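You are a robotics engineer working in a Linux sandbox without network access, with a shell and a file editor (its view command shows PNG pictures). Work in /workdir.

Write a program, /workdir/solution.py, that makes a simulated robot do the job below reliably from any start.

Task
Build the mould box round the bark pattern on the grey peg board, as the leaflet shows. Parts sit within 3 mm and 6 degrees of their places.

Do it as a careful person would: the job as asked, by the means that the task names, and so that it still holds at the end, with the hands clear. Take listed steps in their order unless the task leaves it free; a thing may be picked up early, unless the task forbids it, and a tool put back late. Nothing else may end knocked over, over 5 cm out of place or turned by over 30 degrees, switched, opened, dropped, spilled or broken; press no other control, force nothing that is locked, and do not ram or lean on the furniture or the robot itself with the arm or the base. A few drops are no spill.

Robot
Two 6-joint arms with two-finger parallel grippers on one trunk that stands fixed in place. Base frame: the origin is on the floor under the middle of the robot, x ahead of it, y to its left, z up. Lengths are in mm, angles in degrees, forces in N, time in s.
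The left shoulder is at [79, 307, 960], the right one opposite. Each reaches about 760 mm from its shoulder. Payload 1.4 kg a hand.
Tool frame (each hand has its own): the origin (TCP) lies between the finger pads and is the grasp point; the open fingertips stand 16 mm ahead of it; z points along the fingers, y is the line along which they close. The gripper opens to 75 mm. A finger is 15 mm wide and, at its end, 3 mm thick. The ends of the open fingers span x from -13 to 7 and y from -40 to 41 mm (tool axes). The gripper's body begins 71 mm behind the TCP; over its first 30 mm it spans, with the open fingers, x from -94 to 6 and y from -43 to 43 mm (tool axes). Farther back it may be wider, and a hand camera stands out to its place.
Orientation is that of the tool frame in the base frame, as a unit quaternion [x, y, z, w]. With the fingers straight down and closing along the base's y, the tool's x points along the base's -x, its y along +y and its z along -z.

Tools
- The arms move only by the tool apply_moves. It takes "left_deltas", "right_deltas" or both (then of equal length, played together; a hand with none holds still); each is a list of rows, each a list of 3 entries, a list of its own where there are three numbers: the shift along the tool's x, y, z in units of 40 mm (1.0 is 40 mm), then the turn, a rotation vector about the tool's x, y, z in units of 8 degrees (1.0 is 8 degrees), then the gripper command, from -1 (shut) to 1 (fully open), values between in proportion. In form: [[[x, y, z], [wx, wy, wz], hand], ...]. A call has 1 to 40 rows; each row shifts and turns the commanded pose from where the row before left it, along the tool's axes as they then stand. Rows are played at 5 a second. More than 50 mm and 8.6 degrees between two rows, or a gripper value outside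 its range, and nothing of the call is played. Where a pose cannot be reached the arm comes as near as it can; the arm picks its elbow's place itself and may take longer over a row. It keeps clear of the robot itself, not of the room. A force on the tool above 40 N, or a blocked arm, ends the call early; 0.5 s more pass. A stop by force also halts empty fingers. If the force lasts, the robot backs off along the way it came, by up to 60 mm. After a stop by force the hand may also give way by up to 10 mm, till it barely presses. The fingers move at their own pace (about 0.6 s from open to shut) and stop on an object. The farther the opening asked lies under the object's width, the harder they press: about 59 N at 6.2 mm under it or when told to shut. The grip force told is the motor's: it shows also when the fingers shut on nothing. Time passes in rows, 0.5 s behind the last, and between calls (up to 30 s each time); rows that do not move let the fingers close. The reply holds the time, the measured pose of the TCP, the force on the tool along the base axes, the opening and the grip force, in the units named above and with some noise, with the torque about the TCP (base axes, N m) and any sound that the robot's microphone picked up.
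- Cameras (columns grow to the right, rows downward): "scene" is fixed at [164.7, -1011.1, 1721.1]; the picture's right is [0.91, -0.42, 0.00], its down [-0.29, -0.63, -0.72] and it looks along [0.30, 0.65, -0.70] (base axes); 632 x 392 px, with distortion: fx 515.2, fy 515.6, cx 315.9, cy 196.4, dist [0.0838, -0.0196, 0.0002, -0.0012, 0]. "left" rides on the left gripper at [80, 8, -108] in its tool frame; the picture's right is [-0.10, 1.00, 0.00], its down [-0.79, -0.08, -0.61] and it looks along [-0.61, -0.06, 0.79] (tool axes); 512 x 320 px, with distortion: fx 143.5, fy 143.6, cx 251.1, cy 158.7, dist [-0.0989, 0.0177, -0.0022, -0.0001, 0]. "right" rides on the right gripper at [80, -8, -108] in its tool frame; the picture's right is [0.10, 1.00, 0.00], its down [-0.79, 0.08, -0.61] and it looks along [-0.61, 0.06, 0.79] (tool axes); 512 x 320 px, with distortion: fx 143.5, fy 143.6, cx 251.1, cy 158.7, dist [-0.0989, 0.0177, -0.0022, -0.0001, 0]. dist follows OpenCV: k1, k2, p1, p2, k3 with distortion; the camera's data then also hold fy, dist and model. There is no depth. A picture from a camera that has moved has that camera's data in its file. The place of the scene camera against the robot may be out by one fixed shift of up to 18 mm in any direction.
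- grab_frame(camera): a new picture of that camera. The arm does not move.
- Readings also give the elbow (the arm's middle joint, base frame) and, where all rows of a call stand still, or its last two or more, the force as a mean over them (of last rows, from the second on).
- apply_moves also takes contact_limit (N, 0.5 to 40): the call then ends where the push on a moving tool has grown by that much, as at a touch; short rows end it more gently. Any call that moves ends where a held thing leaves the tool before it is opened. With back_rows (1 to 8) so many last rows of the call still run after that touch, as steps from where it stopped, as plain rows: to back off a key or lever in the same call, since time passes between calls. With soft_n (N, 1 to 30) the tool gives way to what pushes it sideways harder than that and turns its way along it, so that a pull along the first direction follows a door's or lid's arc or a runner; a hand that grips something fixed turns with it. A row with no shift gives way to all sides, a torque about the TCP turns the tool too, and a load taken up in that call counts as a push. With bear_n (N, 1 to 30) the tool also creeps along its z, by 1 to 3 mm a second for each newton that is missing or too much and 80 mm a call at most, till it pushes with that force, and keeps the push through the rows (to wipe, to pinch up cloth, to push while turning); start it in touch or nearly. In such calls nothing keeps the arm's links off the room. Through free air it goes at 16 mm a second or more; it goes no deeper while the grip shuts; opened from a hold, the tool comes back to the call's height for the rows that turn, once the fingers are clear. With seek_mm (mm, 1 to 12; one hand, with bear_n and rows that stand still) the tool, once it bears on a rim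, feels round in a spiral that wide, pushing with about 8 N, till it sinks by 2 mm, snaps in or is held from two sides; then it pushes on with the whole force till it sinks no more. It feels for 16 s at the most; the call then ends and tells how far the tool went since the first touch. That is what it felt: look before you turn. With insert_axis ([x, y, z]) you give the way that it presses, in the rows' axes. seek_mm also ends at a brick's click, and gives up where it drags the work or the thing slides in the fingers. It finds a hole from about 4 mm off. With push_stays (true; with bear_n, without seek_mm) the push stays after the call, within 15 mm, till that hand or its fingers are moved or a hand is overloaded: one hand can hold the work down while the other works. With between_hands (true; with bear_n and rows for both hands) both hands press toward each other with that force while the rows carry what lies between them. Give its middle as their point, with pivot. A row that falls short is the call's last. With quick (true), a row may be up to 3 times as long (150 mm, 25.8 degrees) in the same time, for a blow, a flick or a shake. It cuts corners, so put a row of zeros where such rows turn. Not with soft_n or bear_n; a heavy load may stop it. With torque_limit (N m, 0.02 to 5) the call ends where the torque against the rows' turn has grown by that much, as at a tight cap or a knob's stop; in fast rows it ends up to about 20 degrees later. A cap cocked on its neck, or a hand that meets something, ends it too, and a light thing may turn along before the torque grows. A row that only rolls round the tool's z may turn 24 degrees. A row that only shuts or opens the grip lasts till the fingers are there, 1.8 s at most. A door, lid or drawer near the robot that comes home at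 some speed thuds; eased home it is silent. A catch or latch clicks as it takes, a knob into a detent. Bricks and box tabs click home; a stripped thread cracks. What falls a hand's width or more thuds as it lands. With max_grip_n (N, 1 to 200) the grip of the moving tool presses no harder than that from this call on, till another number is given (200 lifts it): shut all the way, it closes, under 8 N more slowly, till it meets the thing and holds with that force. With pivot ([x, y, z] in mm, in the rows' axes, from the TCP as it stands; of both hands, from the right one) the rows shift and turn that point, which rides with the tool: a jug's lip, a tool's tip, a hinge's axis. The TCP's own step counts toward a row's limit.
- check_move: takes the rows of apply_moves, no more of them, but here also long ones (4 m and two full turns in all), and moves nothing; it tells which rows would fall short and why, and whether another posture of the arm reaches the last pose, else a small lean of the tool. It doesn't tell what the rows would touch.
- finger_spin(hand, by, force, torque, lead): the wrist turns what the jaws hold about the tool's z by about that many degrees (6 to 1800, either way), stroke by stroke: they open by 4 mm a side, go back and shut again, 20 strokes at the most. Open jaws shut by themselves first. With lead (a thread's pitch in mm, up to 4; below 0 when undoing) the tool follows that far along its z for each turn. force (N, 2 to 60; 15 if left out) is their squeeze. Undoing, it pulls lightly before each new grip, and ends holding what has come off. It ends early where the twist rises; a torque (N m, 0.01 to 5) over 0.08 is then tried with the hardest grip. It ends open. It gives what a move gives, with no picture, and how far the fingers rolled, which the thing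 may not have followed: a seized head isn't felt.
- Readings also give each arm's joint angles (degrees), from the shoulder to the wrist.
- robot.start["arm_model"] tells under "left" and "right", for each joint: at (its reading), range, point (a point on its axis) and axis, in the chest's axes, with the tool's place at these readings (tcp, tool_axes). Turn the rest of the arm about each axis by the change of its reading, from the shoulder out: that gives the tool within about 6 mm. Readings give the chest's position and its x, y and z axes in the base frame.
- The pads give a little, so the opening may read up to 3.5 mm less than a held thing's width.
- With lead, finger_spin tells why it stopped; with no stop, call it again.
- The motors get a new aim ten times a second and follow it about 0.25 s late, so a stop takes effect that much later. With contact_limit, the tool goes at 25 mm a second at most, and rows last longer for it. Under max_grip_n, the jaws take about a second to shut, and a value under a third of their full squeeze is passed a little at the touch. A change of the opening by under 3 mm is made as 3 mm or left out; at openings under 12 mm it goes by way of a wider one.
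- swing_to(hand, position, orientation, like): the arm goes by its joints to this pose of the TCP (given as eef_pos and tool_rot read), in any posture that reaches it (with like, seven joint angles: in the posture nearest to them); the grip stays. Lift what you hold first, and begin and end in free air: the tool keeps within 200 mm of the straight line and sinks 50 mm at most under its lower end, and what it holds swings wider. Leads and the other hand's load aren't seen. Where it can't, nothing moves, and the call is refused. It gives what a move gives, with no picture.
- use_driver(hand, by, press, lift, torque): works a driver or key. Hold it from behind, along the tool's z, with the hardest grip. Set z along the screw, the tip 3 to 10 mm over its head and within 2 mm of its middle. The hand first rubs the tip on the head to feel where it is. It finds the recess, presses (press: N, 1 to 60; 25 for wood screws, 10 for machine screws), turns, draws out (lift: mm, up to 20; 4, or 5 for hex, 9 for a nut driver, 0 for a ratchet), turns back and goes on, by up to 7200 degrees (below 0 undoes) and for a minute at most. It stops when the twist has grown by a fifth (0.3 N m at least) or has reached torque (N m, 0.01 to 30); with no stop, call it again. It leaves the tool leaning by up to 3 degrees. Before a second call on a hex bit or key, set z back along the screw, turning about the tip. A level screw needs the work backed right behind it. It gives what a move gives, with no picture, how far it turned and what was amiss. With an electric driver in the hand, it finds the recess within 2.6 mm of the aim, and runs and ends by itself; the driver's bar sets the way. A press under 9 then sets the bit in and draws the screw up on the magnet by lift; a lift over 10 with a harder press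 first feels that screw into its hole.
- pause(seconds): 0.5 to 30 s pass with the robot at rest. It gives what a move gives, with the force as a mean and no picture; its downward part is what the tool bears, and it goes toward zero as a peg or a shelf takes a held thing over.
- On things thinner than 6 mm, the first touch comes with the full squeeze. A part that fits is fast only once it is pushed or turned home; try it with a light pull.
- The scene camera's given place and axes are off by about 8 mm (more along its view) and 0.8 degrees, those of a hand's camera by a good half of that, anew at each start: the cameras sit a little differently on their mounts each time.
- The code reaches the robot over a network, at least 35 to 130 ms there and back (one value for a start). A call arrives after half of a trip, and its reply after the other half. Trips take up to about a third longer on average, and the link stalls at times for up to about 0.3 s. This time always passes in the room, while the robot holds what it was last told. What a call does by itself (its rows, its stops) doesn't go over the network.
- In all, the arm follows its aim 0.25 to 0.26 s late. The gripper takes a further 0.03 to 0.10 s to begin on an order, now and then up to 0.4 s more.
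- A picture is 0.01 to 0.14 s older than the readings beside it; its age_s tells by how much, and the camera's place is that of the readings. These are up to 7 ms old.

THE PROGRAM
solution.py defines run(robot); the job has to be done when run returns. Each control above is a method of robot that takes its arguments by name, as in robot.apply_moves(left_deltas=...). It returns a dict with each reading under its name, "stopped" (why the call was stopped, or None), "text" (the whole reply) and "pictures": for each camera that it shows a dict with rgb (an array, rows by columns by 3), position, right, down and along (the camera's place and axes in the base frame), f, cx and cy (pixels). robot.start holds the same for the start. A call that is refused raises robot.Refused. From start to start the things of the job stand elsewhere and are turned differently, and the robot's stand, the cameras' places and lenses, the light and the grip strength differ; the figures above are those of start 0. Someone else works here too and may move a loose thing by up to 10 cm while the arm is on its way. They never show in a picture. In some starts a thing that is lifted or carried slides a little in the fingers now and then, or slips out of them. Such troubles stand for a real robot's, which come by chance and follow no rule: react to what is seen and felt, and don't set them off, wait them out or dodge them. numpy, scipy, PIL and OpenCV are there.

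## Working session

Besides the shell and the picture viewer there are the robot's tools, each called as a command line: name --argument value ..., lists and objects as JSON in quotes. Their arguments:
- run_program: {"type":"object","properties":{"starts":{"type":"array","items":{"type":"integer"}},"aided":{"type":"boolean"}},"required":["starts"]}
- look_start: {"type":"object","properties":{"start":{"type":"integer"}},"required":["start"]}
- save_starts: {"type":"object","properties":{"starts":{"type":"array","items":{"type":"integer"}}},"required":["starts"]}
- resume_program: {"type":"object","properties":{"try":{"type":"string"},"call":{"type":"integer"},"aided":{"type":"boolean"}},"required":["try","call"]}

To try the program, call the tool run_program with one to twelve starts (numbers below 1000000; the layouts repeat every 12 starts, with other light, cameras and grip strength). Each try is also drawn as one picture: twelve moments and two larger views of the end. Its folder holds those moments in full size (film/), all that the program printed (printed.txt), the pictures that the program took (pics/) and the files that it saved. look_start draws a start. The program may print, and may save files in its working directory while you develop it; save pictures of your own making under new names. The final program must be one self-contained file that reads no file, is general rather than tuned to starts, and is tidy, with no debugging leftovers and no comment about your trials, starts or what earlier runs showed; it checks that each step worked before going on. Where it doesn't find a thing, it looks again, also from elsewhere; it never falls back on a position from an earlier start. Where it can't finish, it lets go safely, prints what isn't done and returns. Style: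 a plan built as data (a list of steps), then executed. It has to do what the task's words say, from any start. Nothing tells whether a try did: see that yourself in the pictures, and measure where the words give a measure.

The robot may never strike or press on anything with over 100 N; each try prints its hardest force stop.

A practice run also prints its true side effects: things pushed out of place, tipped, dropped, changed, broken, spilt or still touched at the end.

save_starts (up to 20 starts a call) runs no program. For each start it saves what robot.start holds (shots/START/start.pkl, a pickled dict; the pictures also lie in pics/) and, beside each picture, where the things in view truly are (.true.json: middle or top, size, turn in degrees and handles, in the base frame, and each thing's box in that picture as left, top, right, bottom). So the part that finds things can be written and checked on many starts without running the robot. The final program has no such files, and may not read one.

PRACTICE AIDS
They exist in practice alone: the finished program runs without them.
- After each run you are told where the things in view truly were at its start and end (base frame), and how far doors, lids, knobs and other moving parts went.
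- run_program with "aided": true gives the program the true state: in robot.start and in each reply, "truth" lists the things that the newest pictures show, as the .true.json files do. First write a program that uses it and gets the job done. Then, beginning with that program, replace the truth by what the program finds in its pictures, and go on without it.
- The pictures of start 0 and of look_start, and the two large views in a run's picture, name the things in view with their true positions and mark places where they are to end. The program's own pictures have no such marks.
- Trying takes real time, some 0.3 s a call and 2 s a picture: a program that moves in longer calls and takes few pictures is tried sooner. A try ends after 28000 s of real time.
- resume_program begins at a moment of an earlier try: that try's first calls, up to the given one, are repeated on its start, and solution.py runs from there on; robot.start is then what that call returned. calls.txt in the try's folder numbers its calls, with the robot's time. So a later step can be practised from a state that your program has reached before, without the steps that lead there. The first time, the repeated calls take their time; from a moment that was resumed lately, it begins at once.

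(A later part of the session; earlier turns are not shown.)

```bash
cd /workdir && cat src/h_finding.py src/f_eyes.py; cat acc.py
```

```text
# -------------------------------------------------------------------- finding things

CELL = 2.5
MAP = level_grid(np.arange(190, 840, CELL), np.arange(-640, 440, CELL), 0)
FIRST_SPREAD = np.diag(np.square([8, 8, 10, 3, 3, 3]))
SEARCH_SPREAD = np.diag(np.square([3, 3, 0.7, 0.4, 0.4, 4]))
FALLEN_SPREAD = np.diag(np.square([5, 5, 4, 6, 6, 6]))
VIEW_SPREAD = np.diag(np.square([0.8, 0.8, 0.8, 0.5, 0.5, 0.5]))


def outline_matches(layers, length, width):
    """Where a rectangle suits the colour and edge layers of a map: scores and poses, the best first."""
    reach = int((np.hypot(length, width) / 2 + 12) / CELL)
    grid = np.stack(np.meshgrid(*[np.arange(-reach, reach + 1) * CELL] * 2), -1)
    yaws, scores = np.arange(0, 90 if length == width else 180, 4 if length > 60 else 10), []
    for yaw in yaws:
        beyond = abs(grid @ rz(yaw)[:2, :2]) - [length / 2, width / 2]
        outside = beyond.max(-1)
        inside, ring, rim = (m / m.sum() for m in (outside < 0, abs(outside - 7) < 3, np.exp(-(outside / 2) ** 2)))
        rim *= np.sign(beyond[..., 0] - beyond[..., 1])
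        kernels = inside - ring / 2, 2 * rim * np.cos(2 * yaw * DEG), 2 * rim * np.sin(2 * yaw * DEG)
        scores.append(sum(cv2.filter2D(layer, -1, kernel.astype(np.float32), borderType=cv2.BORDER_CONSTANT)
                          for layer, kernel in zip(layers, kernels)))
    best, yaw = np.max(scores, 0), yaws[np.argmax(scores, 0)]
    peaks = np.argwhere((best == cv2.dilate(best, np.ones((13, 13)))) & (best > 0.2))
    return sorted(((best[i, j], pose(MAP[i, j], rz(yaw[i, j]))) for i, j in peaks), key=lambda match: -match[0])


@dataclass
class Candidate:
    """A pose for a lost thing, and how well its outline and its edges suit the views."""
    score: float
    merit: float
    pose: np.ndarray

    @property
    def rank(self):
        return min(self.score, 1.2) + 2 * self.merit


class Finder:
    """Finds things anywhere on the table by the colour and outline of their upper face, then by all their edges."""

    def __init__(self, eyes):
        self.eyes, self.world = eyes, eyes.world

    def closeness(self, view, points, mask=None):
        """The pixels of points in a view, and how much the view is worth for them."""
        camera = self.world.pose(view)
        local = apply(inv(camera), points)
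        uv, seen = view.shows(local, mask)
        away = norm(local)
        steep = np.clip((camera[2, 3] - points[..., 2]) / away - 0.3, 0, 1)
        return uv, seen * steep * (250 / away) ** 2

    def unhidden(self, view, thing, height):
        """The pixels in which no other known thing hides a level plane."""
        mask, camera = view.free.astype(np.uint8), self.world.pose(view)
        for place, boxes in self.world.blockers(view, [thing]):
            for limits in boxes:
                corners = apply(camera @ place, list(product(*limits.T)))
                local = apply(inv(camera), np.maximum(corners, [-np.inf, -np.inf, height]))
                if corners[:, 2].max() > height - 3 and local[:, 2].min() > 20:
                    cv2.fillConvexPoly(mask, cv2.convexHull(np.rint(view.project(local)).astype(np.int32)), 0)
        return mask > 0

    def overhead(self, views, thing, height):
        """The views laid onto a level plane: how the colour matches, and the edges' doubled directions."""
        layers, total = 0, 0.08
        for view in views:
            uv, worth = self.closeness(view, MAP + height * UP, self.unhidden(view, thing, height))
            colour = sample(view.colour, uv)
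            down, across = np.gradient(blur(colour, 0.7), axis=(0, 1))
            size = np.sqrt((across ** 2 + down ** 2).sum(-1))
            edge = ((across + 1j * down) ** 2).sum(-1) / (size * (size + 0.05) + 1e-9)
            layers = layers + worth * np.array([LOOKS[thing.kind].match(colour), edge.real, edge.imag])
            total = total + worth
        return (layers / total).astype(np.float32)

    def calibrate(self, views, board):
        """Finds the board in each of an arm's views alone, however wrong its model still is, and learns from it."""
        world, (*size, height) = self.world, rests(board.kind)[0][0]
        matches = [(score, view, inv(world.pose(view)) @ raised(T, world.table)) for view in views
                   for score, T in outline_matches(self.overhead([view], board, world.table + height), *size)[:1]]
        locked = False
        for score, view, guess in sorted(matches, key=lambda match: -match[0]):
            if (world.relative(board, view)[0].T @ guess)[0, 0] < 0:
                guess = guess @ pose(turn=rz(180))
            fit = score > 0.85 and fit_pose(Sight(view, []), board.shape, guess, FIRST_SPREAD)
            if fit and fit.support > SURE_FIT:
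                world.begin(view)
                if (board.lost or not world.absorb(board, view, fit)) and not locked:
                    T = world.pose(view) @ fit.pose
                    world.put(board, pose([*T[:2, 3], world.table], rz(heading(T[:3, 0]))), on_table(60, 20))
                    board.lost = not world.absorb(board, view, fit)
                locked = not board.lost
        return locked

    def try_poses(self, views, thing, poses, spread):
        """Fits a thing about poses that fill the same room, in the best views; gives the best merit and its pose."""
        world, (group, shape) = self.world, self.world.assembly(thing)
        worth = [self.closeness(view, apply(poses[0], shape.corners))[1].mean() for view in views]
        views = [views[k] for k in np.argsort(worth)[:-5:-1] if worth[k] > 0.02]
        sights = [Sight(view, world.blockers(view, group)) for view in views]
        frames = [inv(world.pose(view)) for view in views]

        def rated(T):
            fits = [refine_pose(sight, shape, frame @ T, frame @ T, VIEW_SPREAD)
                    for sight, frame in zip(sights, frames)]
            counts = np.sqrt([len(fit.points) for fit in fits if fit])
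            return counts @ [fit.support for fit in fits if fit] / (counts.sum() + 2) + 0.015 * upright(T), T

        def searched(T, scale):
            within = scale ** 2 * seen_from(pose(-T[:3, :3] @ shape.middle, T[:3, :3]), spread)
            return T @ search_pose(sights, shape, [frame @ T for frame in frames], within, np.random.default_rng(0))[0]

        move = searched(poses[0], 1) @ inv(poses[0])
        first = sorted((rated(move @ T) for T in poses), key=lambda item: -item[0])[:4]
        return max((rated(searched(T, 0.4)) for _, T in first), key=lambda item: item[0])

    def taken(self, thing, T):
        """Whether another thing is known to be where this one would be."""
        core = apply(T, (thing.shape.skin + thing.shape.middle) / 2)
        return any(np.mean(distance(core, self.world.pose(other), other.shape.boxes) < 2) > 0.35
                   for other in self.world.things if other.stands)

    def on_the_table(self, thing, T):
        """Whether the table or other things are all round a pose, as they are not round a picture on the leaflet."""
        ring = np.c_[circle(thing.shape.diagonal + 10, *apply(T, thing.shape.middle)[:2]),
                     np.full(16, self.world.table)]
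        known = [distance(ring + 8 * UP, self.world.pose(other), other.shape.boxes) < 8
                 for other in self.world.things if other.stands]
        return np.any(known + [self.eyes.bare(ring)], 0).mean() > 0.4

    def candidates(self, views, thing, size, poses, lift, spread, most):
        """Fits a thing wherever its upper face seems to show, when it rests in one of the poses on a level plane."""
        floor, former, found = self.world.table + lift, self.world.pose(thing), []
        for score, T in outline_matches(self.overhead(views, thing, floor + size[2]), *size[:2]):
            T = raised(T, floor) @ pose(turn=rz(180 * (T[:3, 0] @ former[:3, 0] < 0)))
            if score > 0.5 and len(found) < most and not self.taken(thing, T @ poses[0]):
                found.append(Candidate(score, *self.try_poses(views, thing, T @ poses, spread)))
        return found

    def find(self, views, kind, hints=(), fallen=False):
        """Places the lost things of a kind that the views show: at a hint, as they usually stand, or else fallen."""
        lost = [thing for thing in self.world.of_kind(kind) if thing.lost]
        if not lost:
            return
        thing, (size, poses), most = lost[0], rests(kind)[0], len(lost) + 3
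        found = [Candidate(0.9, *self.try_poses(views, thing, T @ twins(kind), SEARCH_SPREAD))
                 for T in hints if not self.taken(thing, T)]
        standing = list(filter(upright, poses))
        found += self.candidates(views, thing, size, standing, LOOKS[kind].holder, SEARCH_SPREAD, most)
        if fallen and kind in PARTS and sum(candidate.merit > CLEAR_FIT for candidate in found) < len(lost):
            for (size, poses), lift in product(rests(kind), (0, 20)):
                found += self.candidates(views, thing, size, poses, lift, FALLEN_SPREAD, most - 1)
        for candidate in sorted(found, key=lambda candidate: -candidate.rank):
            if lost and candidate.merit > 0.38 and candidate.rank > 1.65 and not self.taken(thing, candidate.pose):
                if not fallen or self.on_the_table(thing, candidate.pose):
                    self.adopt(views, lost.pop(0), candidate.pose)

    def adopt(self, views, thing, T):
        """Puts a thing at a pose, level and on the table if it nearly is, and refines that in all the views."""
        world, shape = self.world, thing.shape
        if "pin" in thing.kind and thing.kind in PARTS:
            T = T @ pose(turn=rz(heading(T[2, :3])))
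        rest, spread = shape.resting(side_up(T))[0], [2, 2, 3, 3, 3, 3]
        if angle_between(rest[2, :3], T[2, :3]) < 4 + shape.slope * (not upright(T)):
            foot = T @ inv(rest)
            lift = foot[2, 3] - world.table
            on_top = lift > 4 + 4 * (thing.kind not in PARTS) or upright(T) and LOOKS[thing.kind].holder
            T = pose(foot[:3, 3] - lift * UP * (not on_top), rz(heading(foot[:3, 0]))) @ rest
            spread = [2, 2, 3, 1, 1, 2] if on_top else [2, 2, 0.4, 0.3, 0.3, 2]
        world.put(thing, T, seen_from(pose(-T[:3, :3] @ shape.middle, T[:3, :3]), np.diag(np.square(spread))))
        thing.votes = np.zeros(len(twins(thing.kind)))
        self.refine(views, thing)

    def refine(self, views, thing):
        for view in views:
            self.world.begin(view)
            self.eyes.track([view], thing)
        thing.misses = 0


# ------------------------------------------------------------------ following things

FAINT_FIT, GOOD_FIT, SURE_FIT, CLEAR_FIT = 0.36, 0.52, 0.58, 0.65
SLACKS = 3, 8, 18
PADS = np.array([[x, 0, z] for x, z in ((0, 0), (0, 8), (0, 14), (-12, 4), (6, 4))], float)
OWN_VIEW_DOUBT = np.diag(np.square([0.7, 0, 0.7, 0, 1.5, 0]))
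TWIN_SPREAD = np.diag(np.square([0.2, 0.2, 0.2, 0.2, 0.2, 0.2]))
TABLE_GRID = level_grid(range(370, 700, 9), range(-480, 250, 9), 0).reshape(-1, 3)


def on_table(shift, turn):
    """A covariance, in the table's axes, for something that slides and turns on it."""
    return np.diag(np.square([shift, shift, 0.05, 0.03, 0.03, turn]))


def in_hand(shift, turn):
    """A covariance, in the tool's axes, for something that slides and turns between the pads."""
    return np.diag(np.square([shift, 0.1, shift, 0.15, turn, 0.15]))


def seen_from(T, covariance):
    """A covariance given in some frame, in the frame T within it."""
    A = adjoint(inv(T))
    return A @ covariance @ A.T


def evidence(fits):
    return sum((fit.support - FAINT_FIT) * len(fit.points) ** 0.5 for fit in fits.values())


class Eyes:
    """Takes pictures and keeps the world model in step with them."""

    def __init__(self, robot, world, arms):
        self.robot, self.world, self.arms = robot, world, arms
        self.views, self.wood, self.finger_fits = [], {}, dict.fromkeys(SIDE, 0)

    def photograph(self, arms):
        """A view from each of these hands; the arms creep, so their readings are taken afresh."""
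        reply = self.robot.pause(seconds=0.5)
        for arm in self.arms:
            arm.read(reply)
        views = [View(self.robot.grab_frame(camera=arm.hand)["pictures"][arm.hand], arm) for arm in arms]
        for view in self.views:
            view.tensors.clear()
        for view in views:
            self.prepare(view)
        self.views = self.views[:14] + self.views[14:][-30:] + views
        return views

    def prepare(self, view):
        """Masks the hands and balances the colours; the first views of the fingers also fix the camera's mount."""
        world, arm = self.world, view.arm
        world.begin(view)
        view.mask_hand(world.mount(arm.hand))
        view.balance(self.table_colour(view))
        view.hands = [(world.relative(other, view)[0], hand_boxes(other.opening))
                      for other in self.arms if other is not arm]
        if self.finger_fits[arm.hand] < 12 and arm.load is None and arm.opening > 25:
            fit = fit_pose(Sight(view, [], np.ones_like(view.free)), fingers_shape(arm.opening),
                           world.relative(arm, view)[0], world.spread(arm, view))
            if fit and fit.support > SURE_FIT and world.absorb(arm, view, fit):
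                self.finger_fits[arm.hand] += 1
                view.mask_hand(world.mount(arm.hand))

    def table_colour(self, view):
        uv, seen = view.shows(apply(self.world.relative(None, view)[0], TABLE_GRID))
        colours = view.rgb[uv[seen, 1].astype(int), uv[seen, 0].astype(int)].astype(float)
        r, g, b = colours.T
        colours = colours[(r > 1.05 * g) & (g > 1.12 * b) & (g > 0.74 * r)]
        if len(colours) > 100:
            light = colours.sum(1)
            self.wood[view.arm.hand] = np.median(colours[light >= np.percentile(light, 40)], 0)
        return self.wood.get(view.arm.hand, np.percentile(view.rgb.reshape(-1, 3), 80, axis=0))

    def slack(self, thing, amount):
        """How a thing may have moved unseen, as a covariance in its own axes."""
        turn = min(amount, 12)
        if thing.held:
            return seen_from(thing.local, in_hand(amount, turn))
        size = norm(thing.shape.high[:2] - thing.shape.low[:2])
        return seen_from(pose(turn=self.world.pose(thing)[:3, :3]), on_table(amount, turn * min(1.2, 70 / size)))

    def sight(self, view, group):
        return Sight(view, self.world.blockers(view, group), view.free_between if view.arm.load in group else None)

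    def fits(self, views, thing, move=EYE, slack=0.0):
        """Fits of a thing after a move, in the views that show enough of it; with slack, of its whole assembly."""
        world = self.world
        group, shape = world.assembly(thing) if slack else ([thing], thing.shape)
        fits = {view: fit_pose(self.sight(view, group), shape, world.relative(thing, view)[0] @ move,
                               world.spread(thing, view) + self.slack(thing, min(slack, 1.5))) for view in views}
        return {view: fit for view, fit in fits.items() if fit and len(fit.points) >= 25}

    def search(self, views, thing, slack):
        """Accounts (worth, slack, fits) of how a thing has moved unseen; in the fingers it mostly sinks."""
        world, rng, accounts = self.world, np.random.default_rng(0), []
        group, shape = world.assembly(thing)
        sunk = pose(-slack * world.pose(thing)[2, :3] * (thing.held and slack > 5))
        sights = [self.sight(view, group) for view in views]
        poses = [world.relative(thing, view)[0] @ sunk for view in views]
        spread = self.slack(thing, slack) + world.spread(thing, views[0])
        for _ in range(1 + slack // 5):
            move = search_pose(sights, shape, poses, spread, rng)[0]
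            surprise = untwist(move) @ np.linalg.solve(spread, untwist(move))
            pinched = not thing.held or distance(PADS, thing.local @ sunk @ move, shape.boxes).min() < 3
            fits = self.fits(views, thing, sunk @ move, slack) if surprise < 14 and pinched else {}
            needed = GOOD_FIT if thing.held or slack < 10 else CLEAR_FIT
            if any(fit.support > needed and not thing.edge_on(view) for view, fit in fits.items()):
                accounts.append((evidence(fits) - 0.1 * surprise - 0.02 * slack, slack, fits))
        return accounts

    def accept(self, thing, fits, slack=0.0):
        """Updates the world with the fits that are good enough; the holder's own view comes last and counts less."""
        world, before, telling = self.world, self.world.cover.copy(), {}
        world.loosen(thing, self.slack(thing, slack))
        for view, fit in sorted(fits.items(), key=lambda item: (item[0].arm is thing.parent, -item[1].support)):
            doubt = seen_from(thing.local, OWN_VIEW_DOUBT) * (view.arm is thing.parent)
            if not thing.edge_on(view):
                if fit.support > FAINT_FIT and world.absorb(thing, view, fit, doubt):
                    telling[view] = fit
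            elif fit.support > GOOD_FIT and (telling or not slack):
                world.absorb(thing, view, fit, doubt)
        if slack and not telling:
            world.cover = before
        if telling and len(twins(thing.kind)) > 1:
            self.vote(thing, telling)
        return bool(telling)

    def vote(self, thing, fits):
        """Weighs a thing against its twins, and takes it for one of them once the views clearly say so.

        A view counts as far as both the share and the amount of the edges that it bears out agree.
        """
        world, poses = self.world, twins(thing.kind)
        for view, fit in fits.items():
            sight = self.sight(view, [thing])
            others = [refine_pose(sight, thing.shape, fit.pose @ twin, fit.pose @ twin, TWIN_SPREAD) for twin in poses]
            if all(others):
                shares, amounts = np.array([(other.support, other.points.trust.sum()) for other in others]).T
                by_share = shares * len(fit.points) ** 0.5
                by_amount = (shares - FAINT_FIT) * amounts / amounts.mean() ** 0.5
                scores = np.array([by_share, by_amount, np.zeros(len(poses))])
                lead = np.median(scores - scores[:, :1], 0) / (3 if view.arm is thing.parent else 1)
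                thing.votes = np.maximum(thing.votes + lead, -8)
        if thing.votes.max() > 1:
            twin = poses[thing.votes.argmax()]
            spread = seen_from(twin, world.spread(thing, thing.parent) + self.slack(thing, 1))
            world.put(thing, world.pose(thing) @ twin, spread, thing.parent)
            thing.votes = np.zeros(len(poses))

    def track(self, views, thing, slacks=()):
        """True if the thing is seen about where it should be, False if not, None if the views cannot tell."""
        middle, farthest = thing.shape.middle, 400 + thing.shape.diagonal / 2
        views = [view for view in views if norm(apply(self.world.relative(thing, view)[0], middle)) < farthest]
        first = self.fits(views, thing)
        telling = [fit for view, fit in first.items() if not thing.edge_on(view)]
        if not telling:
            self.accept(thing, first)
            return None
        plain = all(fit.support > GOOD_FIT for fit in telling)
        watched = thing.held and any(view.arm is not thing.parent for view in first)
        seen = plain and not watched and self.accept(thing, first)
        if not seen:
            accounts = [(max(evidence(first), 0) + 0.9, 0, first)]
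            for slack in slacks[:2 if plain else 3]:
                accounts += self.search(views, thing, slack)
            accounts.sort(key=lambda account: -account[0])
            seen = any(self.accept(thing, fits, slack) for _, slack, fits in accounts)
        thing.misses = 0 if seen else thing.misses + any(len(fit.points) >= 60 for fit in telling)
        return seen

    def look(self, arms, *focus):
        """Takes pictures and tells of each thing whether it shows; those in focus are also sought near by."""
        views, seen = self.photograph(arms), {}
        for thing in sorted(self.world.things, key=lambda thing: (thing.parent is not None, -thing.shape.diagonal)):
            if thing.stands or thing.held:
                seen[thing] = self.track(views, thing, SLACKS if thing in focus else ())
                if thing.misses >= 6 and thing.kind != "pattern":
                    thing.seat = None
                thing.lost = thing.misses >= 3 and thing.seat is None and not thing.held
        return seen

    def bare(self, points):
        """Where the pictures show the bare table."""
        wood, shown = np.zeros(len(points)), np.zeros(len(points))
        for view in self.views:
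            camera = self.world.pose(view)
            local = apply(inv(camera), points)
            uv, seen = view.shows(local)
            seen &= norm(local) < 2 * (camera[2, 3] - self.world.table)
            light, blue, red = sample(view.colour, uv[None])[0].T
            wood += seen & (light > 0.62) & (abs(blue) < 0.1) & (abs(red) < 0.07)
            shown += seen
        return (wood >= 2) & (wood > 0.3 * shown)

    def table_end(self):
        """The y of the table's left edge."""
        grid = level_grid(range(400, 780, 10), range(150, 560, 4), self.world.table)
        share = self.bare(grid.reshape(-1, 3)).reshape(grid.shape[:2]).mean(1)
        share[np.argmin(np.r_[share > 0.05, False]):] = 0
        return grid[np.argmax(np.cumsum(share - 0.4)), 0, 1] + 2


import glob,pickle,sys,numpy as np
sys.path.insert(0,'/workdir')
from solution import *
rows=[]
for d in sorted(sum([glob.glob('runs/%s_*'%r) for r in sys.argv[1:]],[])):
    try: P=pickle.load(open(d+'/pics.pkl','rb'))
    except: continue
    if 'is built' not in open(d+'/printed.txt').read(): continue
    T={}
    for e in P[-3:]:
        g={}
        for t in e['truth'] or []: g.setdefault(t['name'],[]).append(t)
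        for k,v in g.items():
            if len(v)>=len(T.get(k,[])): T[k]=v
    if not T: continue
    b=T['peg board'][0];posts=np.array([t['centre'][:2] for t in T['corner post']])
    if len(posts)<4: continue
    c=(posts.sum(0)+b['centre'][:2])/5;br=T['wooden bridge'][0];R=rz(b['yaw'])[:2,:2]
    loc=lambda t:(np.array(t['centre'][:2])-c)@R
    s=np.sign(loc(T['sprue pin'][0])[0]*SPRUE_HOLE)
    e=[loc(br),loc(T['sprue pin'][0])-[s*SPRUE_HOLE,0],loc(T['vent pin'][0])-[s*VENT_HOLE,0]]
    rows.append([norm(x) for x in e]+list(R@e[0])+list(e[0])+list((e[1]-e[0])*s)+list((e[2]-e[0])*s))
    if max(rows[-1][:3])>2.2: print(d,np.round(e,1).tolist())
rows=np.array(rows);np.set_printoptions(precision=2,suppress=True);print(len(rows),'norms | bridge world | bridge local | sprue rel | vent rel\n',rows.mean(0),'\n',rows.std(0),'\n',abs(rows).max(0))
```

```bash
cd /workdir && ls; ls x; cat x/inj.py; cat ev.sh; ls runs/030_start124; head -c 2500 runs/030_start124/*.txt | head -80
```

```text
acc.py
all.py
build.sh
cal.py
cal2.py
cal3.py
cal4.py
cal5.py
col.py
debug.txt
det1.py
det2.py
det2r.py
det3.py
dev.py
dr.py
e.py
e1.py
e2.py
e3.py
e4.py
ed.py
edge.py
edge2.py
ev.sh
final_v1.py
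fit1.pkl
fit1.py
har.py
hyper.pkl
hyper.py
hyper2.pkl
hyper3.py
lib.py
mock.py
mont.py
pics
pinprof.py
plan_test.py
reloc.py
rep.py
rl.py
runs
shots
show.py
slk.py
solution.py
src
src_bak1
src_bak10
src_bak2
src_bak3
src_bak4
src_bak5
src_bak6
src_bak7
src_bak8
src_bak9
st.py
st2.py
st3.py
start0
state_022_start4.npy
state_023_start38.npy
state_023_start42.npy
state_023_start50.npy
sup.py
sv.py
t.py
t2.py
t3.py
t4.py
t84.py
t85.py
t86.py
t87.py
th.pkl
v
vis0.py
vis1.py
vt.py
vt2.py
vt3.py
x
dbg.py
inj.py
probe_body.py


# ======== development only: lets parts fall in practice, to try the recovery
INJ=dict(plan=None,armed=None,count=Counter(),dropped=[])
GROUPS=[['post','post','notched wall','long wall','pattern'],['bridge','sprue pin','vent pin','sprue pin','vent pin']]
def _plan():
    rng=np.random.default_rng(int(np.asarray(TAP.start['pictures']['scene']['rgb']).sum())%99991);INJ['rng']=rng
    INJ['plan']=[(k,int(rng.integers(LOOKS[k].count))) for k in (g[rng.integers(len(g))] for g in GROUPS)];log('PRINT injections',INJ['plan'])
def _picked(s,r,m):
    if INJ['plan'] is None: _plan()
    k=m.thing.kind;n=sum(t.seat is not None for t in s.world.of_kind(k))
    if (k,n) in INJ['plan']: INJ['plan'].remove((k,n));INJ['armed']=(m.arm,m.width,int(INJ['rng'].integers(3,8)));INJ['dropped'].append(m.thing)
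wrap(Builder,'pick',after=_picked)
def _moves(s,**k):
    f=Tap.__getattr__(s,'apply_moves')
    if INJ['armed'] and (key:=INJ['armed'][0].hand+'_deltas') in k:
        arm,width,n=INJ['armed'];INJ['armed']=None;z=[0,0,0]
        o=dict(f(**{key:k[key][:n]+[[z,z,grip_for(width+7)]]*2+[[z,z,-1]]*2}));o['stopped']='stopped: (practice drop) the held thing left the tool'
        log('   !! injected drop',arm.tool[:3,3]);return o
    return f(**k)
Tap.apply_moves=_moves
def _done(s,r,t,seat,play):
    if INJ['plan']==[] and all(t.seat is not None for t in INJ['dropped']) and s.of_kind(INJ['dropped'][-1].kind)[0].seat is not None: raise Stuck('(practice) all drops recovered')
wrap(World,'fasten',after=_done)
#!/bin/bash
# events of a run
grep -n "PICK\|SLID\|SEATED\|PRINT\|ONWARD\|votes\|STRAIN\|REFUSED\|!!\|BERTH\|cands\|ADOPT\| truth " runs/$1*/debug.txt | awk -F'[[ ]' '$2>50 || /BERTH|PICK/' | cut -c1-${2:-175}
calls.txt
film
film.png
pics
printed.txt
solution.py
==> runs/030_start124/calls.txt <==
1 1.2 s apply_moves
2 2.0 s swing_to
3 3.8 s apply_moves
4 4.6 s swing_to
5 7.2 s apply_moves
6 8.0 s swing_to
7 9.2 s pause
8 9.3 s grab_frame
9 12.0 s apply_moves
10 12.9 s swing_to
11 14.0 s pause
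12 14.2 s grab_frame
13 19.4 s apply_moves
14 20.2 s swing_to
15 21.4 s pause
16 21.5 s grab_frame
17 23.6 s apply_moves
18 24.4 s swing_to
19 25.6 s pause
20 25.7 s grab_frame
21 28.8 s apply_moves
22 29.6 s swing_to
23 30.8 s pause
24 30.9 s grab_frame
25 34.0 s apply_moves
26 34.9 s swing_to
27 36.0 s pause
28 36.2 s grab_frame
29 38.1 s apply_moves
30 39.0 s swing_to
31 40.1 s pause
32 40.3 s grab_frame
33 43.0 s apply_moves
34 43.8 s swing_to
35 45.0 s pause
36 45.1 s grab_frame
37 49.0 s apply_moves
38 49.9 s swing_to
39 52.1 s apply_moves
40 52.9 s swing_to
41 54.1 s pause
42 54.2 s grab_frame
43 57.1 s apply_moves
44 58.0 s swing_to
45 59.2 s pause
46 59.3 s grab_frame
47 63.6 s apply_moves
48 64.4 s swing_to
49 65.6 s pause
50 65.7 s grab_frame
51 67.4 s apply_moves
52 68.3 s swing_to
53 69.4 s pause
54 69.5 s grab_frame
55 71.4 s apply_moves
56 72.3 s swing_to
57 73.4 s pause
58 73.5 s grab_frame
59 76.8 s apply_moves
60 77.7 s swing_to
61 78.8 s pause
62 79.0 s grab_frame
63 107.6 s apply_moves
64 108.5 s swing_to
65 111.1 s apply_moves
66 112.0 s swing_to
67 113.1 s pause
68 113.3 s grab_frame
69 116.1 s apply_moves
70 116.9 s swing_to
71 118.1 s pause
72 118.2 s grab_frame
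73 123.5 s apply_moves
74 124.4 s swing_to
75 125.5 s pause
76 125.7 s grab_frame
77 128.1 s apply_moves
78 128.9 s swing_to
79 130.0 s pause
```

```bash
cd /workdir && cat x/dbg.py; cat src/e_arm.py src/i_traffic.py
```

```text
# ======== development only
import pickle,time,traceback
wrapped=lambda a,period=360:(a+period/2)%period-period/2
np.set_printoptions(precision=1,suppress=True,linewidth=170)
KIND={'peg board':'board','corner post':'post','long mould wall':'long wall','notched mould wall':'notched wall','bark pattern':'pattern','wooden bridge':'bridge','sprue pin':'sprue pin','vent pin':'vent pin','pin block':'pin block','wall rack':'rack'}
class Tap:
    def __init__(s,r): s.r=r;s.start=r.start;s.Refused=r.Refused;s.n=0;s.pics=[];s.truth=None;s.last=None;s.clock=0
    def __getattr__(s,name):
        def f(**k):
            try: o=getattr(s.r,name)(**k);s.n+=1
            except s.Refused as e: log('   REFUSED',name,str(e)[:200]);raise
            if name=='grab_frame': s.truth=o.get('truth');s.pics.append((o['pictures'][k['camera']],s.truth,s.n))
            else:
                s.last=o;s.clock=o.get('clock',0)
                x=[l for l in o['text'].split('\n') if 'sound' in l or 'heard' in l or 'click' in l or 'thud' in l or 'short' in l]
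                if x or o['stopped']: log('   !!',o['stopped'],x)
            return o
        return f
TAP=None;LOGF=open('debug.txt','w');PICS=[];T0=time.time()
def log(*a): print('[%d %ds]'%(TAP.n,TAP.clock),*a,file=LOGF,flush=True)
_print=print
def print(*a,**k):
    if not k: log('PRINT',*a)
    _print(*a,**k)
def wrap(cls,name,before=None,after=None):
    f=getattr(cls,name)
    def g(s,*a,**k):
        if before: before(s,*a,**k)
        r=f(s,*a,**k)
        if after: after(s,r,*a,**k)
        return r
    setattr(cls,name,g)
def short(t): return t.kind.replace(' wall','W').replace(' pin','')+str(t.slot.start//6-18)
def show(T): return '%s yaw %.0f tilt %.0f'%(T[:3,3],heading(T[:3,0]),angle_between(T[:3,2],UP))
FITS={}
def _keep(thing,fits,slack):
    for v,r in fits.items(): FITS[v,thing]=(r.support,slack,len(r.points),r.points.uv.astype(np.float16),r.weights>0.3)
wrap(Eyes,'fits',after=lambda s,r,views,thing,move=EYE,slack=0.0:not slack and _keep(thing,r,0))
wrap(Eyes,'accept',after=lambda s,r,thing,fits,slack=0.0:r and _keep(thing,fits,slack))
def _photo(s,views,arms):
    FITS.clear()
    for v,(pic,truth,n) in zip(views,TAP.pics[-len(views):]):
        p=dict(pic);p['rgb']=cv2.imencode('.png',p['rgb'])[1];v.index=len(PICS)
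        PICS.append(dict(h=v.arm.hand,pic=p,joints=v.joints,lag=v.lag,opening=v.opening,truth=truth,call=n,load=v.arm.load and v.arm.load.kind,hands=v.hands))
    TAP.pics.clear()
wrap(Eyes,'photograph',after=_photo)
def _look(s,r,arms,*a,**k):
    w=s.world;vs=s.views[-len(arms):]
    for v in vs:
        e=PICS[v.index];e['fits']=[(t.kind,)+f for (u,t),f in FITS.items() if u is v];e['world']=[(t.kind,w.relative(t,v)[0],t.lost) for t in w.things];e['camera']=w.pose(v);e['table']=w.table;e['mount']=w.mount(v.arm.hand)
    def one(t,ok):
        F=[FITS.get((v,t)) for v in vs];sl=max([f[1] for f in F if f]+[0])
        if any(F) and (ok is False or sl or t in a and len(a)<5 or t.held): return '%s%s:%s%s '%({True:'',False:'*',None:'?'}[ok],short(t),','.join('%.2f'%f[0] if f else '-' for f in F),'/s%d'%sl if sl else '')
        return ''
    L=[t for t in w.things if t.held];tail=''
    T=[t for v in vs for t in PICS[v.index]['truth'] or []]
    if L and T:
        c=[t for t in T if KIND.get(t['name'])==L[0].kind];b=[t for t in T if t['name']=='peg board']
        if c and b:
            t=min(c,key=lambda t:norm(np.array(t['centre'])-w.pose(L[0])[:3,3]));B=pose([*b[0]['centre'][:2],740],rz(b[0]['yaw']));E=w.relative(L[0],w.of_kind('board')[0])[0]
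            if abs(wrapped(b[0]['yaw']-heading(w.pose(w.things[0])[:3,0])))>90: B=B@pose(turn=rz(180))
            tail='err %s tilt %.0f/%.0f'%(apply(E,L[0].shape.middle)-apply(inv(B),t['centre']),angle_between(E[:3,2],UP),t['tilt'])
    log('  pic',vs[0].index,vs[0].arm.hand[0],''.join(one(t,ok) for t,ok in r.items()),('inhand %s'%untwist(L[0].local@GRASP[0])) if L else '',tail)
wrap(Eyes,'look',after=_look)
GRASP=[EYE]
def pitch(tl): return np.degrees(np.arctan2(-tl[2,0],-tl[2,2]))
def _pick(s,m):
    G=m.grasp;GRASP[0]=G
    log('PICK',short(m.thing),m.arm.hand,show(s.world.pose(m.thing)),'pitch %.0f>%.0f'%(pitch(s.world.pose(m.thing)@G),pitch(m.target@G)),'tcp',G[:3,3],'cost %.1f'%m.cost,'->',show(m.target),'seat' if m.seats else 'stage')
wrap(Builder,'approach',before=lambda s,m,spare:_pick(s,m))
wrap(Builder,'slide',after=lambda s,r,m:log('  SLID',show(s.world.pose(m.thing)),[(x['centre'],x['yaw'],x['tilt']) for x in TAP.truth or [] if KIND.get(x['name'])==m.thing.kind]))
wrap(Planner,'berth',after=lambda s,r,b,h,w:log('BERTH',show(s.world.pose(b)),'->',show(r)))
wrap(Planner,'onward',after=lambda s,m,*a:log('ONWARD',m.cost,m.target is not None and show(m.target),m.seats))
wrap(Builder,'grasp',after=lambda s,r,m:log('  hold',m.arm.opening,untwist(s.world.relative(m.thing,m.arm)[0]@m.grasp)))
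wrap(Builder,'expect',after=lambda s,r,*t:s.drags and log('    board',show(s.world.pose(s.board)),'tool',show(s.traffic.worker.tool),[(x['centre'],x['yaw'],x['tilt']) for x in TAP.truth or [] if x['name']=='peg board']))
def _settle(s,r,goal,point=(0,0,0),**k): log('  settled',apply(s.tool,point)-apply(goal,point),'rot',untwist(inv(goal)@s.tool)[3:],'STRAINED' if s.strained else '')
wrap(Arm,'settle',after=_settle)
wrap(Arm,'swing',after=lambda s,r,*a:s.strained and log('  SWING STRAINED',s.lag))
wrap(Traffic,'watch',after=lambda s,r,tools:log('  watch',s.watcher and (s.watcher.tool[:3,3],'%.0f'%norm((s.watcher.tool@camera_mount(s.watcher.hand)-tools[0])[:3,3]))))
def _fasten(s,t,seat,play): log('  SEATED',short(t),untwist(inv(seat)@s.relative(t,t.parent)[0]))
wrap(World,'fasten',before=_fasten)
def _line(s,r,goal,**k):
    if k.get('learn') is False: log('  pressed',s.tool[:3,3]-goal[:3,3],'lag',s.lag,'F',TAP.last[s.hand+'_force'],'open',s.opening)
wrap(Arm,'line',after=_line)
def _cands(s,r,views,thing,size,poses,lift,*a):
    if len(PICS)>14: log('   cands',thing.kind,np.array(size),lift,' | '.join('%.2f %.2f %s'%(c.score,c.merit,show(c.pose)) for c in sorted(r,key=lambda c:-c.rank)[:2]))
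wrap(Finder,'candidates',after=_cands)
def _adopt(s,r,views,t,T):
    log('ADOPT',short(t),show(s.world.pose(t)))
    if len(PICS)>14:
        c=[x for e in PICS[-3:] for x in e['truth'] or [] if KIND.get(x['name'])==t.kind]
        if c: log('      truth',{k:v for k,v in min(c,key=lambda x:norm(np.array(x['centre'])-T[:3,3])).items() if k in('centre','yaw','tilt')},'est centre',apply(s.world.pose(t),t.shape.middle))
wrap(Finder,'adopt',after=_adopt)
def _vote(s,r,t,f):
    if t.votes[1:].max()>0.3 or not t.votes.any(): log('   votes',short(t),t.votes)
wrap(Eyes,'vote',after=_vote)
_run=run
def run(robot):
    global TAP
    TAP=Tap(robot)
    try: _run(TAP)
    except Exception: print(traceback.format_exc()[-900:])
    log('END real %.0f'%(time.time()-T0),len(PICS),'pics');pickle.dump(PICS,open('pics.pkl','wb'))
# ------------------------------------------------------------------------------ arms

FULL_OPENING = 75.0
# The hand's corners and its camera, the room they need, and the front and top of the robot's trunk.
BULGES = np.array([[-94, -48, -71], [-94, 48, -71], [6, -48, -71], [6, 48, -71], [80, 0, -108]], float)
BULGE_ROOM, TRUNK_FRONT, TRUNK_TOP = np.array([15, 15, 15, 15, 32]), 168, 854


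def grip_for(opening):
    return float(np.clip(2 * opening / FULL_OPENING - 1, -1, 1))


class Arm:
    """Moves the true tool, making up for the arm's errors and for the friction in its joints."""

    def __init__(self, robot, world, hand):
        self.robot, self.world, self.hand = robot, world, hand
        self.play, self.grip, self.load = np.array([PLAY, PLAY]), 1.0, None
        self.adrift, self.setbacks = False, []
        self.read(robot.start)
        self.command = self.joints

    def read(self, reply):
        hand, mirror = self.hand, -SIDE[self.hand]
        self.angles = a = list(reply[hand + "_joint angles"])
        direct = np.array([mirror * a[0], a[1], a[3], a[4], mirror * (a[5] - 90), mirror * a[6]])
        tool = pose(reply[hand + "_eef_pos"], Rotation.from_quat(reply[hand + "_tool_rot"]).as_matrix())
        self.joints = direct + np.clip((inverse(hand, tool)[0] - direct) / 2, -0.05, 0.05)
        self.opening = reply[hand + "_gripper_width"]

    @property
    def lag(self):
        return self.command - self.joints

    @property
    def strained(self):
        """Whether something holds the arm back."""
        return (abs(self.lag) - PLAY).max() > 2

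    @property
    def true_joints(self):
        return self.joints + self.world.joint_errors(self.hand, self.joints, self.lag)[0]

    @property
    def tool(self):
        return self.tool_at(self.true_joints)

    def tool_at(self, joints):
        return self.world.true_frames(self.hand, joints)[2]

    def solve(self, tools):
        return inverse(self.hand, inv(self.world.base(self.hand)) @ tools, self.world.loss(self.hand))

    def joints_for(self, tools):
        return self.solve(tools)[0]

    def margin(self, tools):
        """How far poses lie inside the arm's range, in mm of reach or degrees of a joint."""
        q, spare = self.solve(tools)
        offsets = self.world.offsets(self.hand)
        room = np.minimum(q - JOINT_LOW - np.maximum(offsets, 0), JOINT_HIGH + np.minimum(offsets, 0) - q)
        bulges = tools[..., :3, :3] @ BULGES.T + tools[..., :3, 3:]
        clear = np.maximum(bulges[..., 0, :] - TRUNK_FRONT, bulges[..., 2, :] - TRUNK_TOP) - BULGE_ROOM
        return np.minimum(np.minimum(spare, clear.min(-1)), np.delete(room, 2, -1).min(-1))

    def setbacks_near(self, tools):
        """How often something went wrong with the tool about in these poses."""
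        return sum((norm(tools[..., :3, 3] - T[:3, 3]) < 60) & ((tools[..., :3, :3] * T[:3, :3]).sum((-1, -2)) > 2.95)
                   for T in self.setbacks)

    def eased(self, T):
        """T, or the pose nearest to it that the arm reaches by leaning the tool outward."""
        across = np.cross(unit((T[:3, 3] - shoulder(self.hand)) * [1, 1, 0]), UP)
        for lean in range(0, 40, 2):
            tilted = pose(T[:3, 3], Rotation.from_rotvec(across * lean * DEG).as_matrix() @ T[:3, :3])
            if self.margin(tilted) > 3:
                return tilted
        raise Failure(f"the {self.hand} arm cannot get there")

    def send(self, commands, rest=0):
        """Plays commanded joint angles as rows, and then some rows that stand still."""
        rows, last, before = [], self.command, forward(self.hand, self.command)
        for command in commands:
            command = np.clip(command, JOINT_LOW - 2, JOINT_HIGH + 2)
            step = untwist(inv(before) @ forward(self.hand, command))
            count = int(max(norm(step[:3]) / 45, norm(step[3:]) / 8)) + 1
            for q in np.linspace(last, command, count + 1)[1:]:
                after = forward(self.hand, q)
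                step, before = untwist(inv(before) @ after), after
                rows.append((q, [list(step[:3] / 40), list(step[3:] / 8), self.grip]))
            last = command
        rows += [(last, [[0, 0, 0], [0, 0, 0], self.grip])] * rest
        for first in range(0, len(rows), 40):
            batch = rows[first:first + 40]
            try:
                reply = self.robot.apply_moves(**{self.hand + "_deltas": [row for _, row in batch]})
            except self.robot.Refused as refusal:
                raise Failure(f"a move of the {self.hand} arm was refused") from refusal
            self.read(reply)
            self.command = batch[-1][0]
            if reply["stopped"] or "out of reach" in reply["text"]:
                self.command, self.adrift = self.joints, True
                self.setbacks.append(self.tool)
                raise Failure(f"the {self.hand} arm {reply['stopped'] or 'fell short'}")

    def follow(self, path, learn=True, rest=0):
        """Takes the true joints along a path; a joint that turns back first crosses its play."""
        start, now, lag, commands = self.joints, self.true_joints, self.lag, []
        for goal in path:
            way = np.sign(goal - now) * (abs(goal - now) > 0.05)
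            play = np.where(way > 0, self.play[1], self.play[0])
            lag = np.where(way != 0, way * np.maximum(way * lag, 0.9 * play), lag)
            now = np.where(way != 0, goal, now)
            commands.append(now - self.world.joint_errors(self.hand, now, lag)[0] + lag)
        self.send(commands, rest)
        turned = (self.joints - start) * np.sign(self.lag) > 0.08
        for j in np.nonzero(turned & learn)[0]:
            side = int(self.lag[j] > 0)
            self.play[side, j] += 0.6 * (np.clip(abs(self.lag[j]), 0.3 * PLAY[j], 2.2 * PLAY[j]) - self.play[side, j])

    def line(self, goal, step=20.0, learn=True):
        """Moves the tool in a straight line."""
        start = self.tool
        change = untwist(inv(start) @ goal)
        count = int(max(norm(change[:3]) / step, norm(change[3:]) / 5)) + 1
        path = np.array([between(start, goal, k / count) for k in range(1, count + 1)])
        if self.margin(goal) < 0:
            raise Failure(f"the {self.hand} arm cannot reach that far")
        self.follow(self.joints_for(path), learn)

    def settle(self, goal, point=(0, 0, 0), within=0.45, upward=0.25):
        """Trims the joints until a point of the tool stands over its place; last with the wrist alone."""
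        for attempt in range(12):
            points, axes, tool, _ = self.world.true_frames(self.hand, self.true_joints)
            place = apply(tool, point)
            miss = np.r_[apply(goal, point) - place, untwist(pose(turn=goal[:3, :3] @ tool[:3, :3].T))[3:]]
            weights = np.array([1, 1, upward, 0.7, 0.7, 1.2])
            allowed = within + 0.06 * attempt
            if self.strained and norm(miss[:3]) > 6:
                self.setbacks.append(goal)
                raise Failure(f"the {self.hand} arm is held back")
            if norm(miss[:2]) < allowed and norm((miss * weights)[2:]) < 0.45 + allowed or self.strained:
                return
            J = np.c_[np.cross(axes, place - points) * DEG, axes].T * weights[:, None]
            for used in ([3, 4, 5], [0, 3, 4, 5], [1, 3, 4, 5], [0, 1, 3, 4, 5], list(range(6))):
                change = np.zeros(6)
                change[used] = np.linalg.lstsq(J[:, used], miss * weights, rcond=None)[0]
                if norm(J @ change - miss * weights) < 0.3 + 0.05 * attempt:
                    break
            self.follow([self.true_joints + change], rest=1)

    def swing(self, goal, lowest=lambda tool: np.inf):
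        """Moves by the joints, lifted wherever lowest(tool), the room under the hand, is negative."""
        start, end = self.true_joints, self.joints_for(goal)
        count = int(max(norm(goal[:3, 3] - self.tool[:3, 3]) / 36, abs(end - start).max() / 7)) + 1
        path = np.linspace(start, end, count + 1)[1:]
        for q in path[:-1]:
            tool = self.tool_at(q)
            lifted = raised(tool, max(0, -lowest(tool)))
            if self.margin(lifted) > 0:
                q[:] = self.joints_for(lifted)
        self.follow(path, learn=False)
        self.anchor()

    def anchor(self):
        """Gives the command anew as an absolute pose, since rows only add to it."""
        T = forward(self.hand, self.command)
        try:
            self.read(self.robot.swing_to(hand=self.hand, position=list(T[:3, 3]), like=self.angles,
                                          orientation=list(Rotation.from_matrix(T[:3, :3]).as_quat())))
            self.adrift = False
        except self.robot.Refused:
            pass

    def relax(self):
        """Takes the strain out of the joints."""
        self.send([self.joints])

    def open_to(self, opening):
        self.grip = grip_for(opening)
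        self.send([], rest=3)


# ---------------------------------------------------------------------- moving about

PARK = {"right": pose([250, -400, 1030], downward(0, 15)), "left": pose([260, 340, 1030], downward(0, 15))}
OPEN_AIR = np.array([[170, -540, 0], [630, 300, 1300]])
WATCH_POSES = np.array([pose([x, y, 0], downward(yaw, pitch)) for x, y, yaw, pitch
                        in product(range(210, 561, 35), range(-460, 261, 35), range(-150, 151, 25), (0, 25))])


class Traffic:
    """Keeps the arms above the things and out of each other's way: one works, the other is parked or watches."""

    def __init__(self, eyes):
        self.eyes, self.world, self.arms = eyes, eyes.world, eyes.arms
        self.worker = self.watcher = None

    @property
    def on_duty(self):
        return [arm for arm in (self.worker, self.watcher) if arm]

    def headroom(self, arm):
        """A function of the tool's pose: how far the hand and its load are above everything else."""
        world = self.world
        top = max([apply(world.pose(thing), thing.shape.corners)[:, 2].max() for thing in world.things if thing.stands]
                  + [world.table + 75])
        points, needs = hand_points(arm.hand, FULL_OPENING)
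        if arm.load:
            points, needs = np.r_[points, apply(arm.load.local, arm.load.shape.corners)], np.r_[needs, np.full(8, 10)]
        return lambda tool: (apply(tool, points)[:, 2] - needs).min() - top - 22

    def rise(self, arm):
        missing = -self.headroom(arm)(arm.tool)
        if missing > 4:
            arm.line(arm.eased(raised(arm.tool, missing)))

    def park(self, arm):
        self.rise(arm)
        arm.swing(PARK[arm.hand], self.headroom(arm))

    def clear_for(self, arm):
        """Parks whichever arm would be in this one's way."""
        if self.watcher:
            self.park(self.watcher)
            self.watcher = None
        if self.worker not in (None, arm):
            self.park(self.worker)
        self.worker = arm

    def travel(self, arm, goal):
        """Brings the hand over the goal, above everything."""
        self.clear_for(arm)
        self.rise(arm)
        room = self.headroom(arm)
        arm.swing(arm.eased(raised(goal, max(0, -room(goal)))), room)

    def watch(self, tools):
        """Brings the other hand to where it sees the worker's load from the side, clear of these tool poses."""
        worker, world = self.worker, self.world
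        arm = next(arm for arm in self.arms if arm is not worker)
        room, load = self.headroom(arm), apply(tools[0] @ worker.load.local, worker.load.shape.corners)
        poses = WATCH_POSES[norm(WATCH_POSES[:, :2, 3] - load.mean(0)[:2]) < 330]
        poses[:, 2, 3] = -min(room(T) for T in WATCH_POSES[:2])
        poses = poses[(arm.margin(poses) > 6) & (arm.setbacks_near(poses) == 0)]
        cameras = poses @ world.mount(arm.hand)
        rays = load - cameras[:, None, :3, 3]
        shown = next(view for view in self.eyes.views if view.arm is arm).shows(rays @ cameras[:, :3, :3])[1].mean(1)
        side_on = np.minimum(abs(unit(rays.mean(1)) @ tools[0][:3, 1]), 0.8)
        worth = shown ** 2 * side_on * (250 / np.maximum(norm(rays.mean(1)), 200)) ** 2
        postures = [arm_points(worker, worker.joints_for(T)) for T in tools + [worker.tool]]
        others, keep = map(np.concatenate, zip(*postures))

        def is_clear(joints):
            points, needs = arm_points(arm, joints)
            return (norm(points[:, None] - others) - needs[:, None] - keep).min() > 30

        for T in poses[np.argsort(-worth)[:np.sum(worth > 0.08)]]:
            hand = apply(T, hand_points(arm.hand, FULL_OPENING)[0])
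            in_the_open = ((hand > OPEN_AIR[0]) & (hand < OPEN_AIR[1])).all()
            if in_the_open and all(map(is_clear, np.linspace(arm.joints_for(T), arm.joints, 7))):
                self.watcher, arm.grip = arm, 1.0
                arm.swing(T, room)
                return
```

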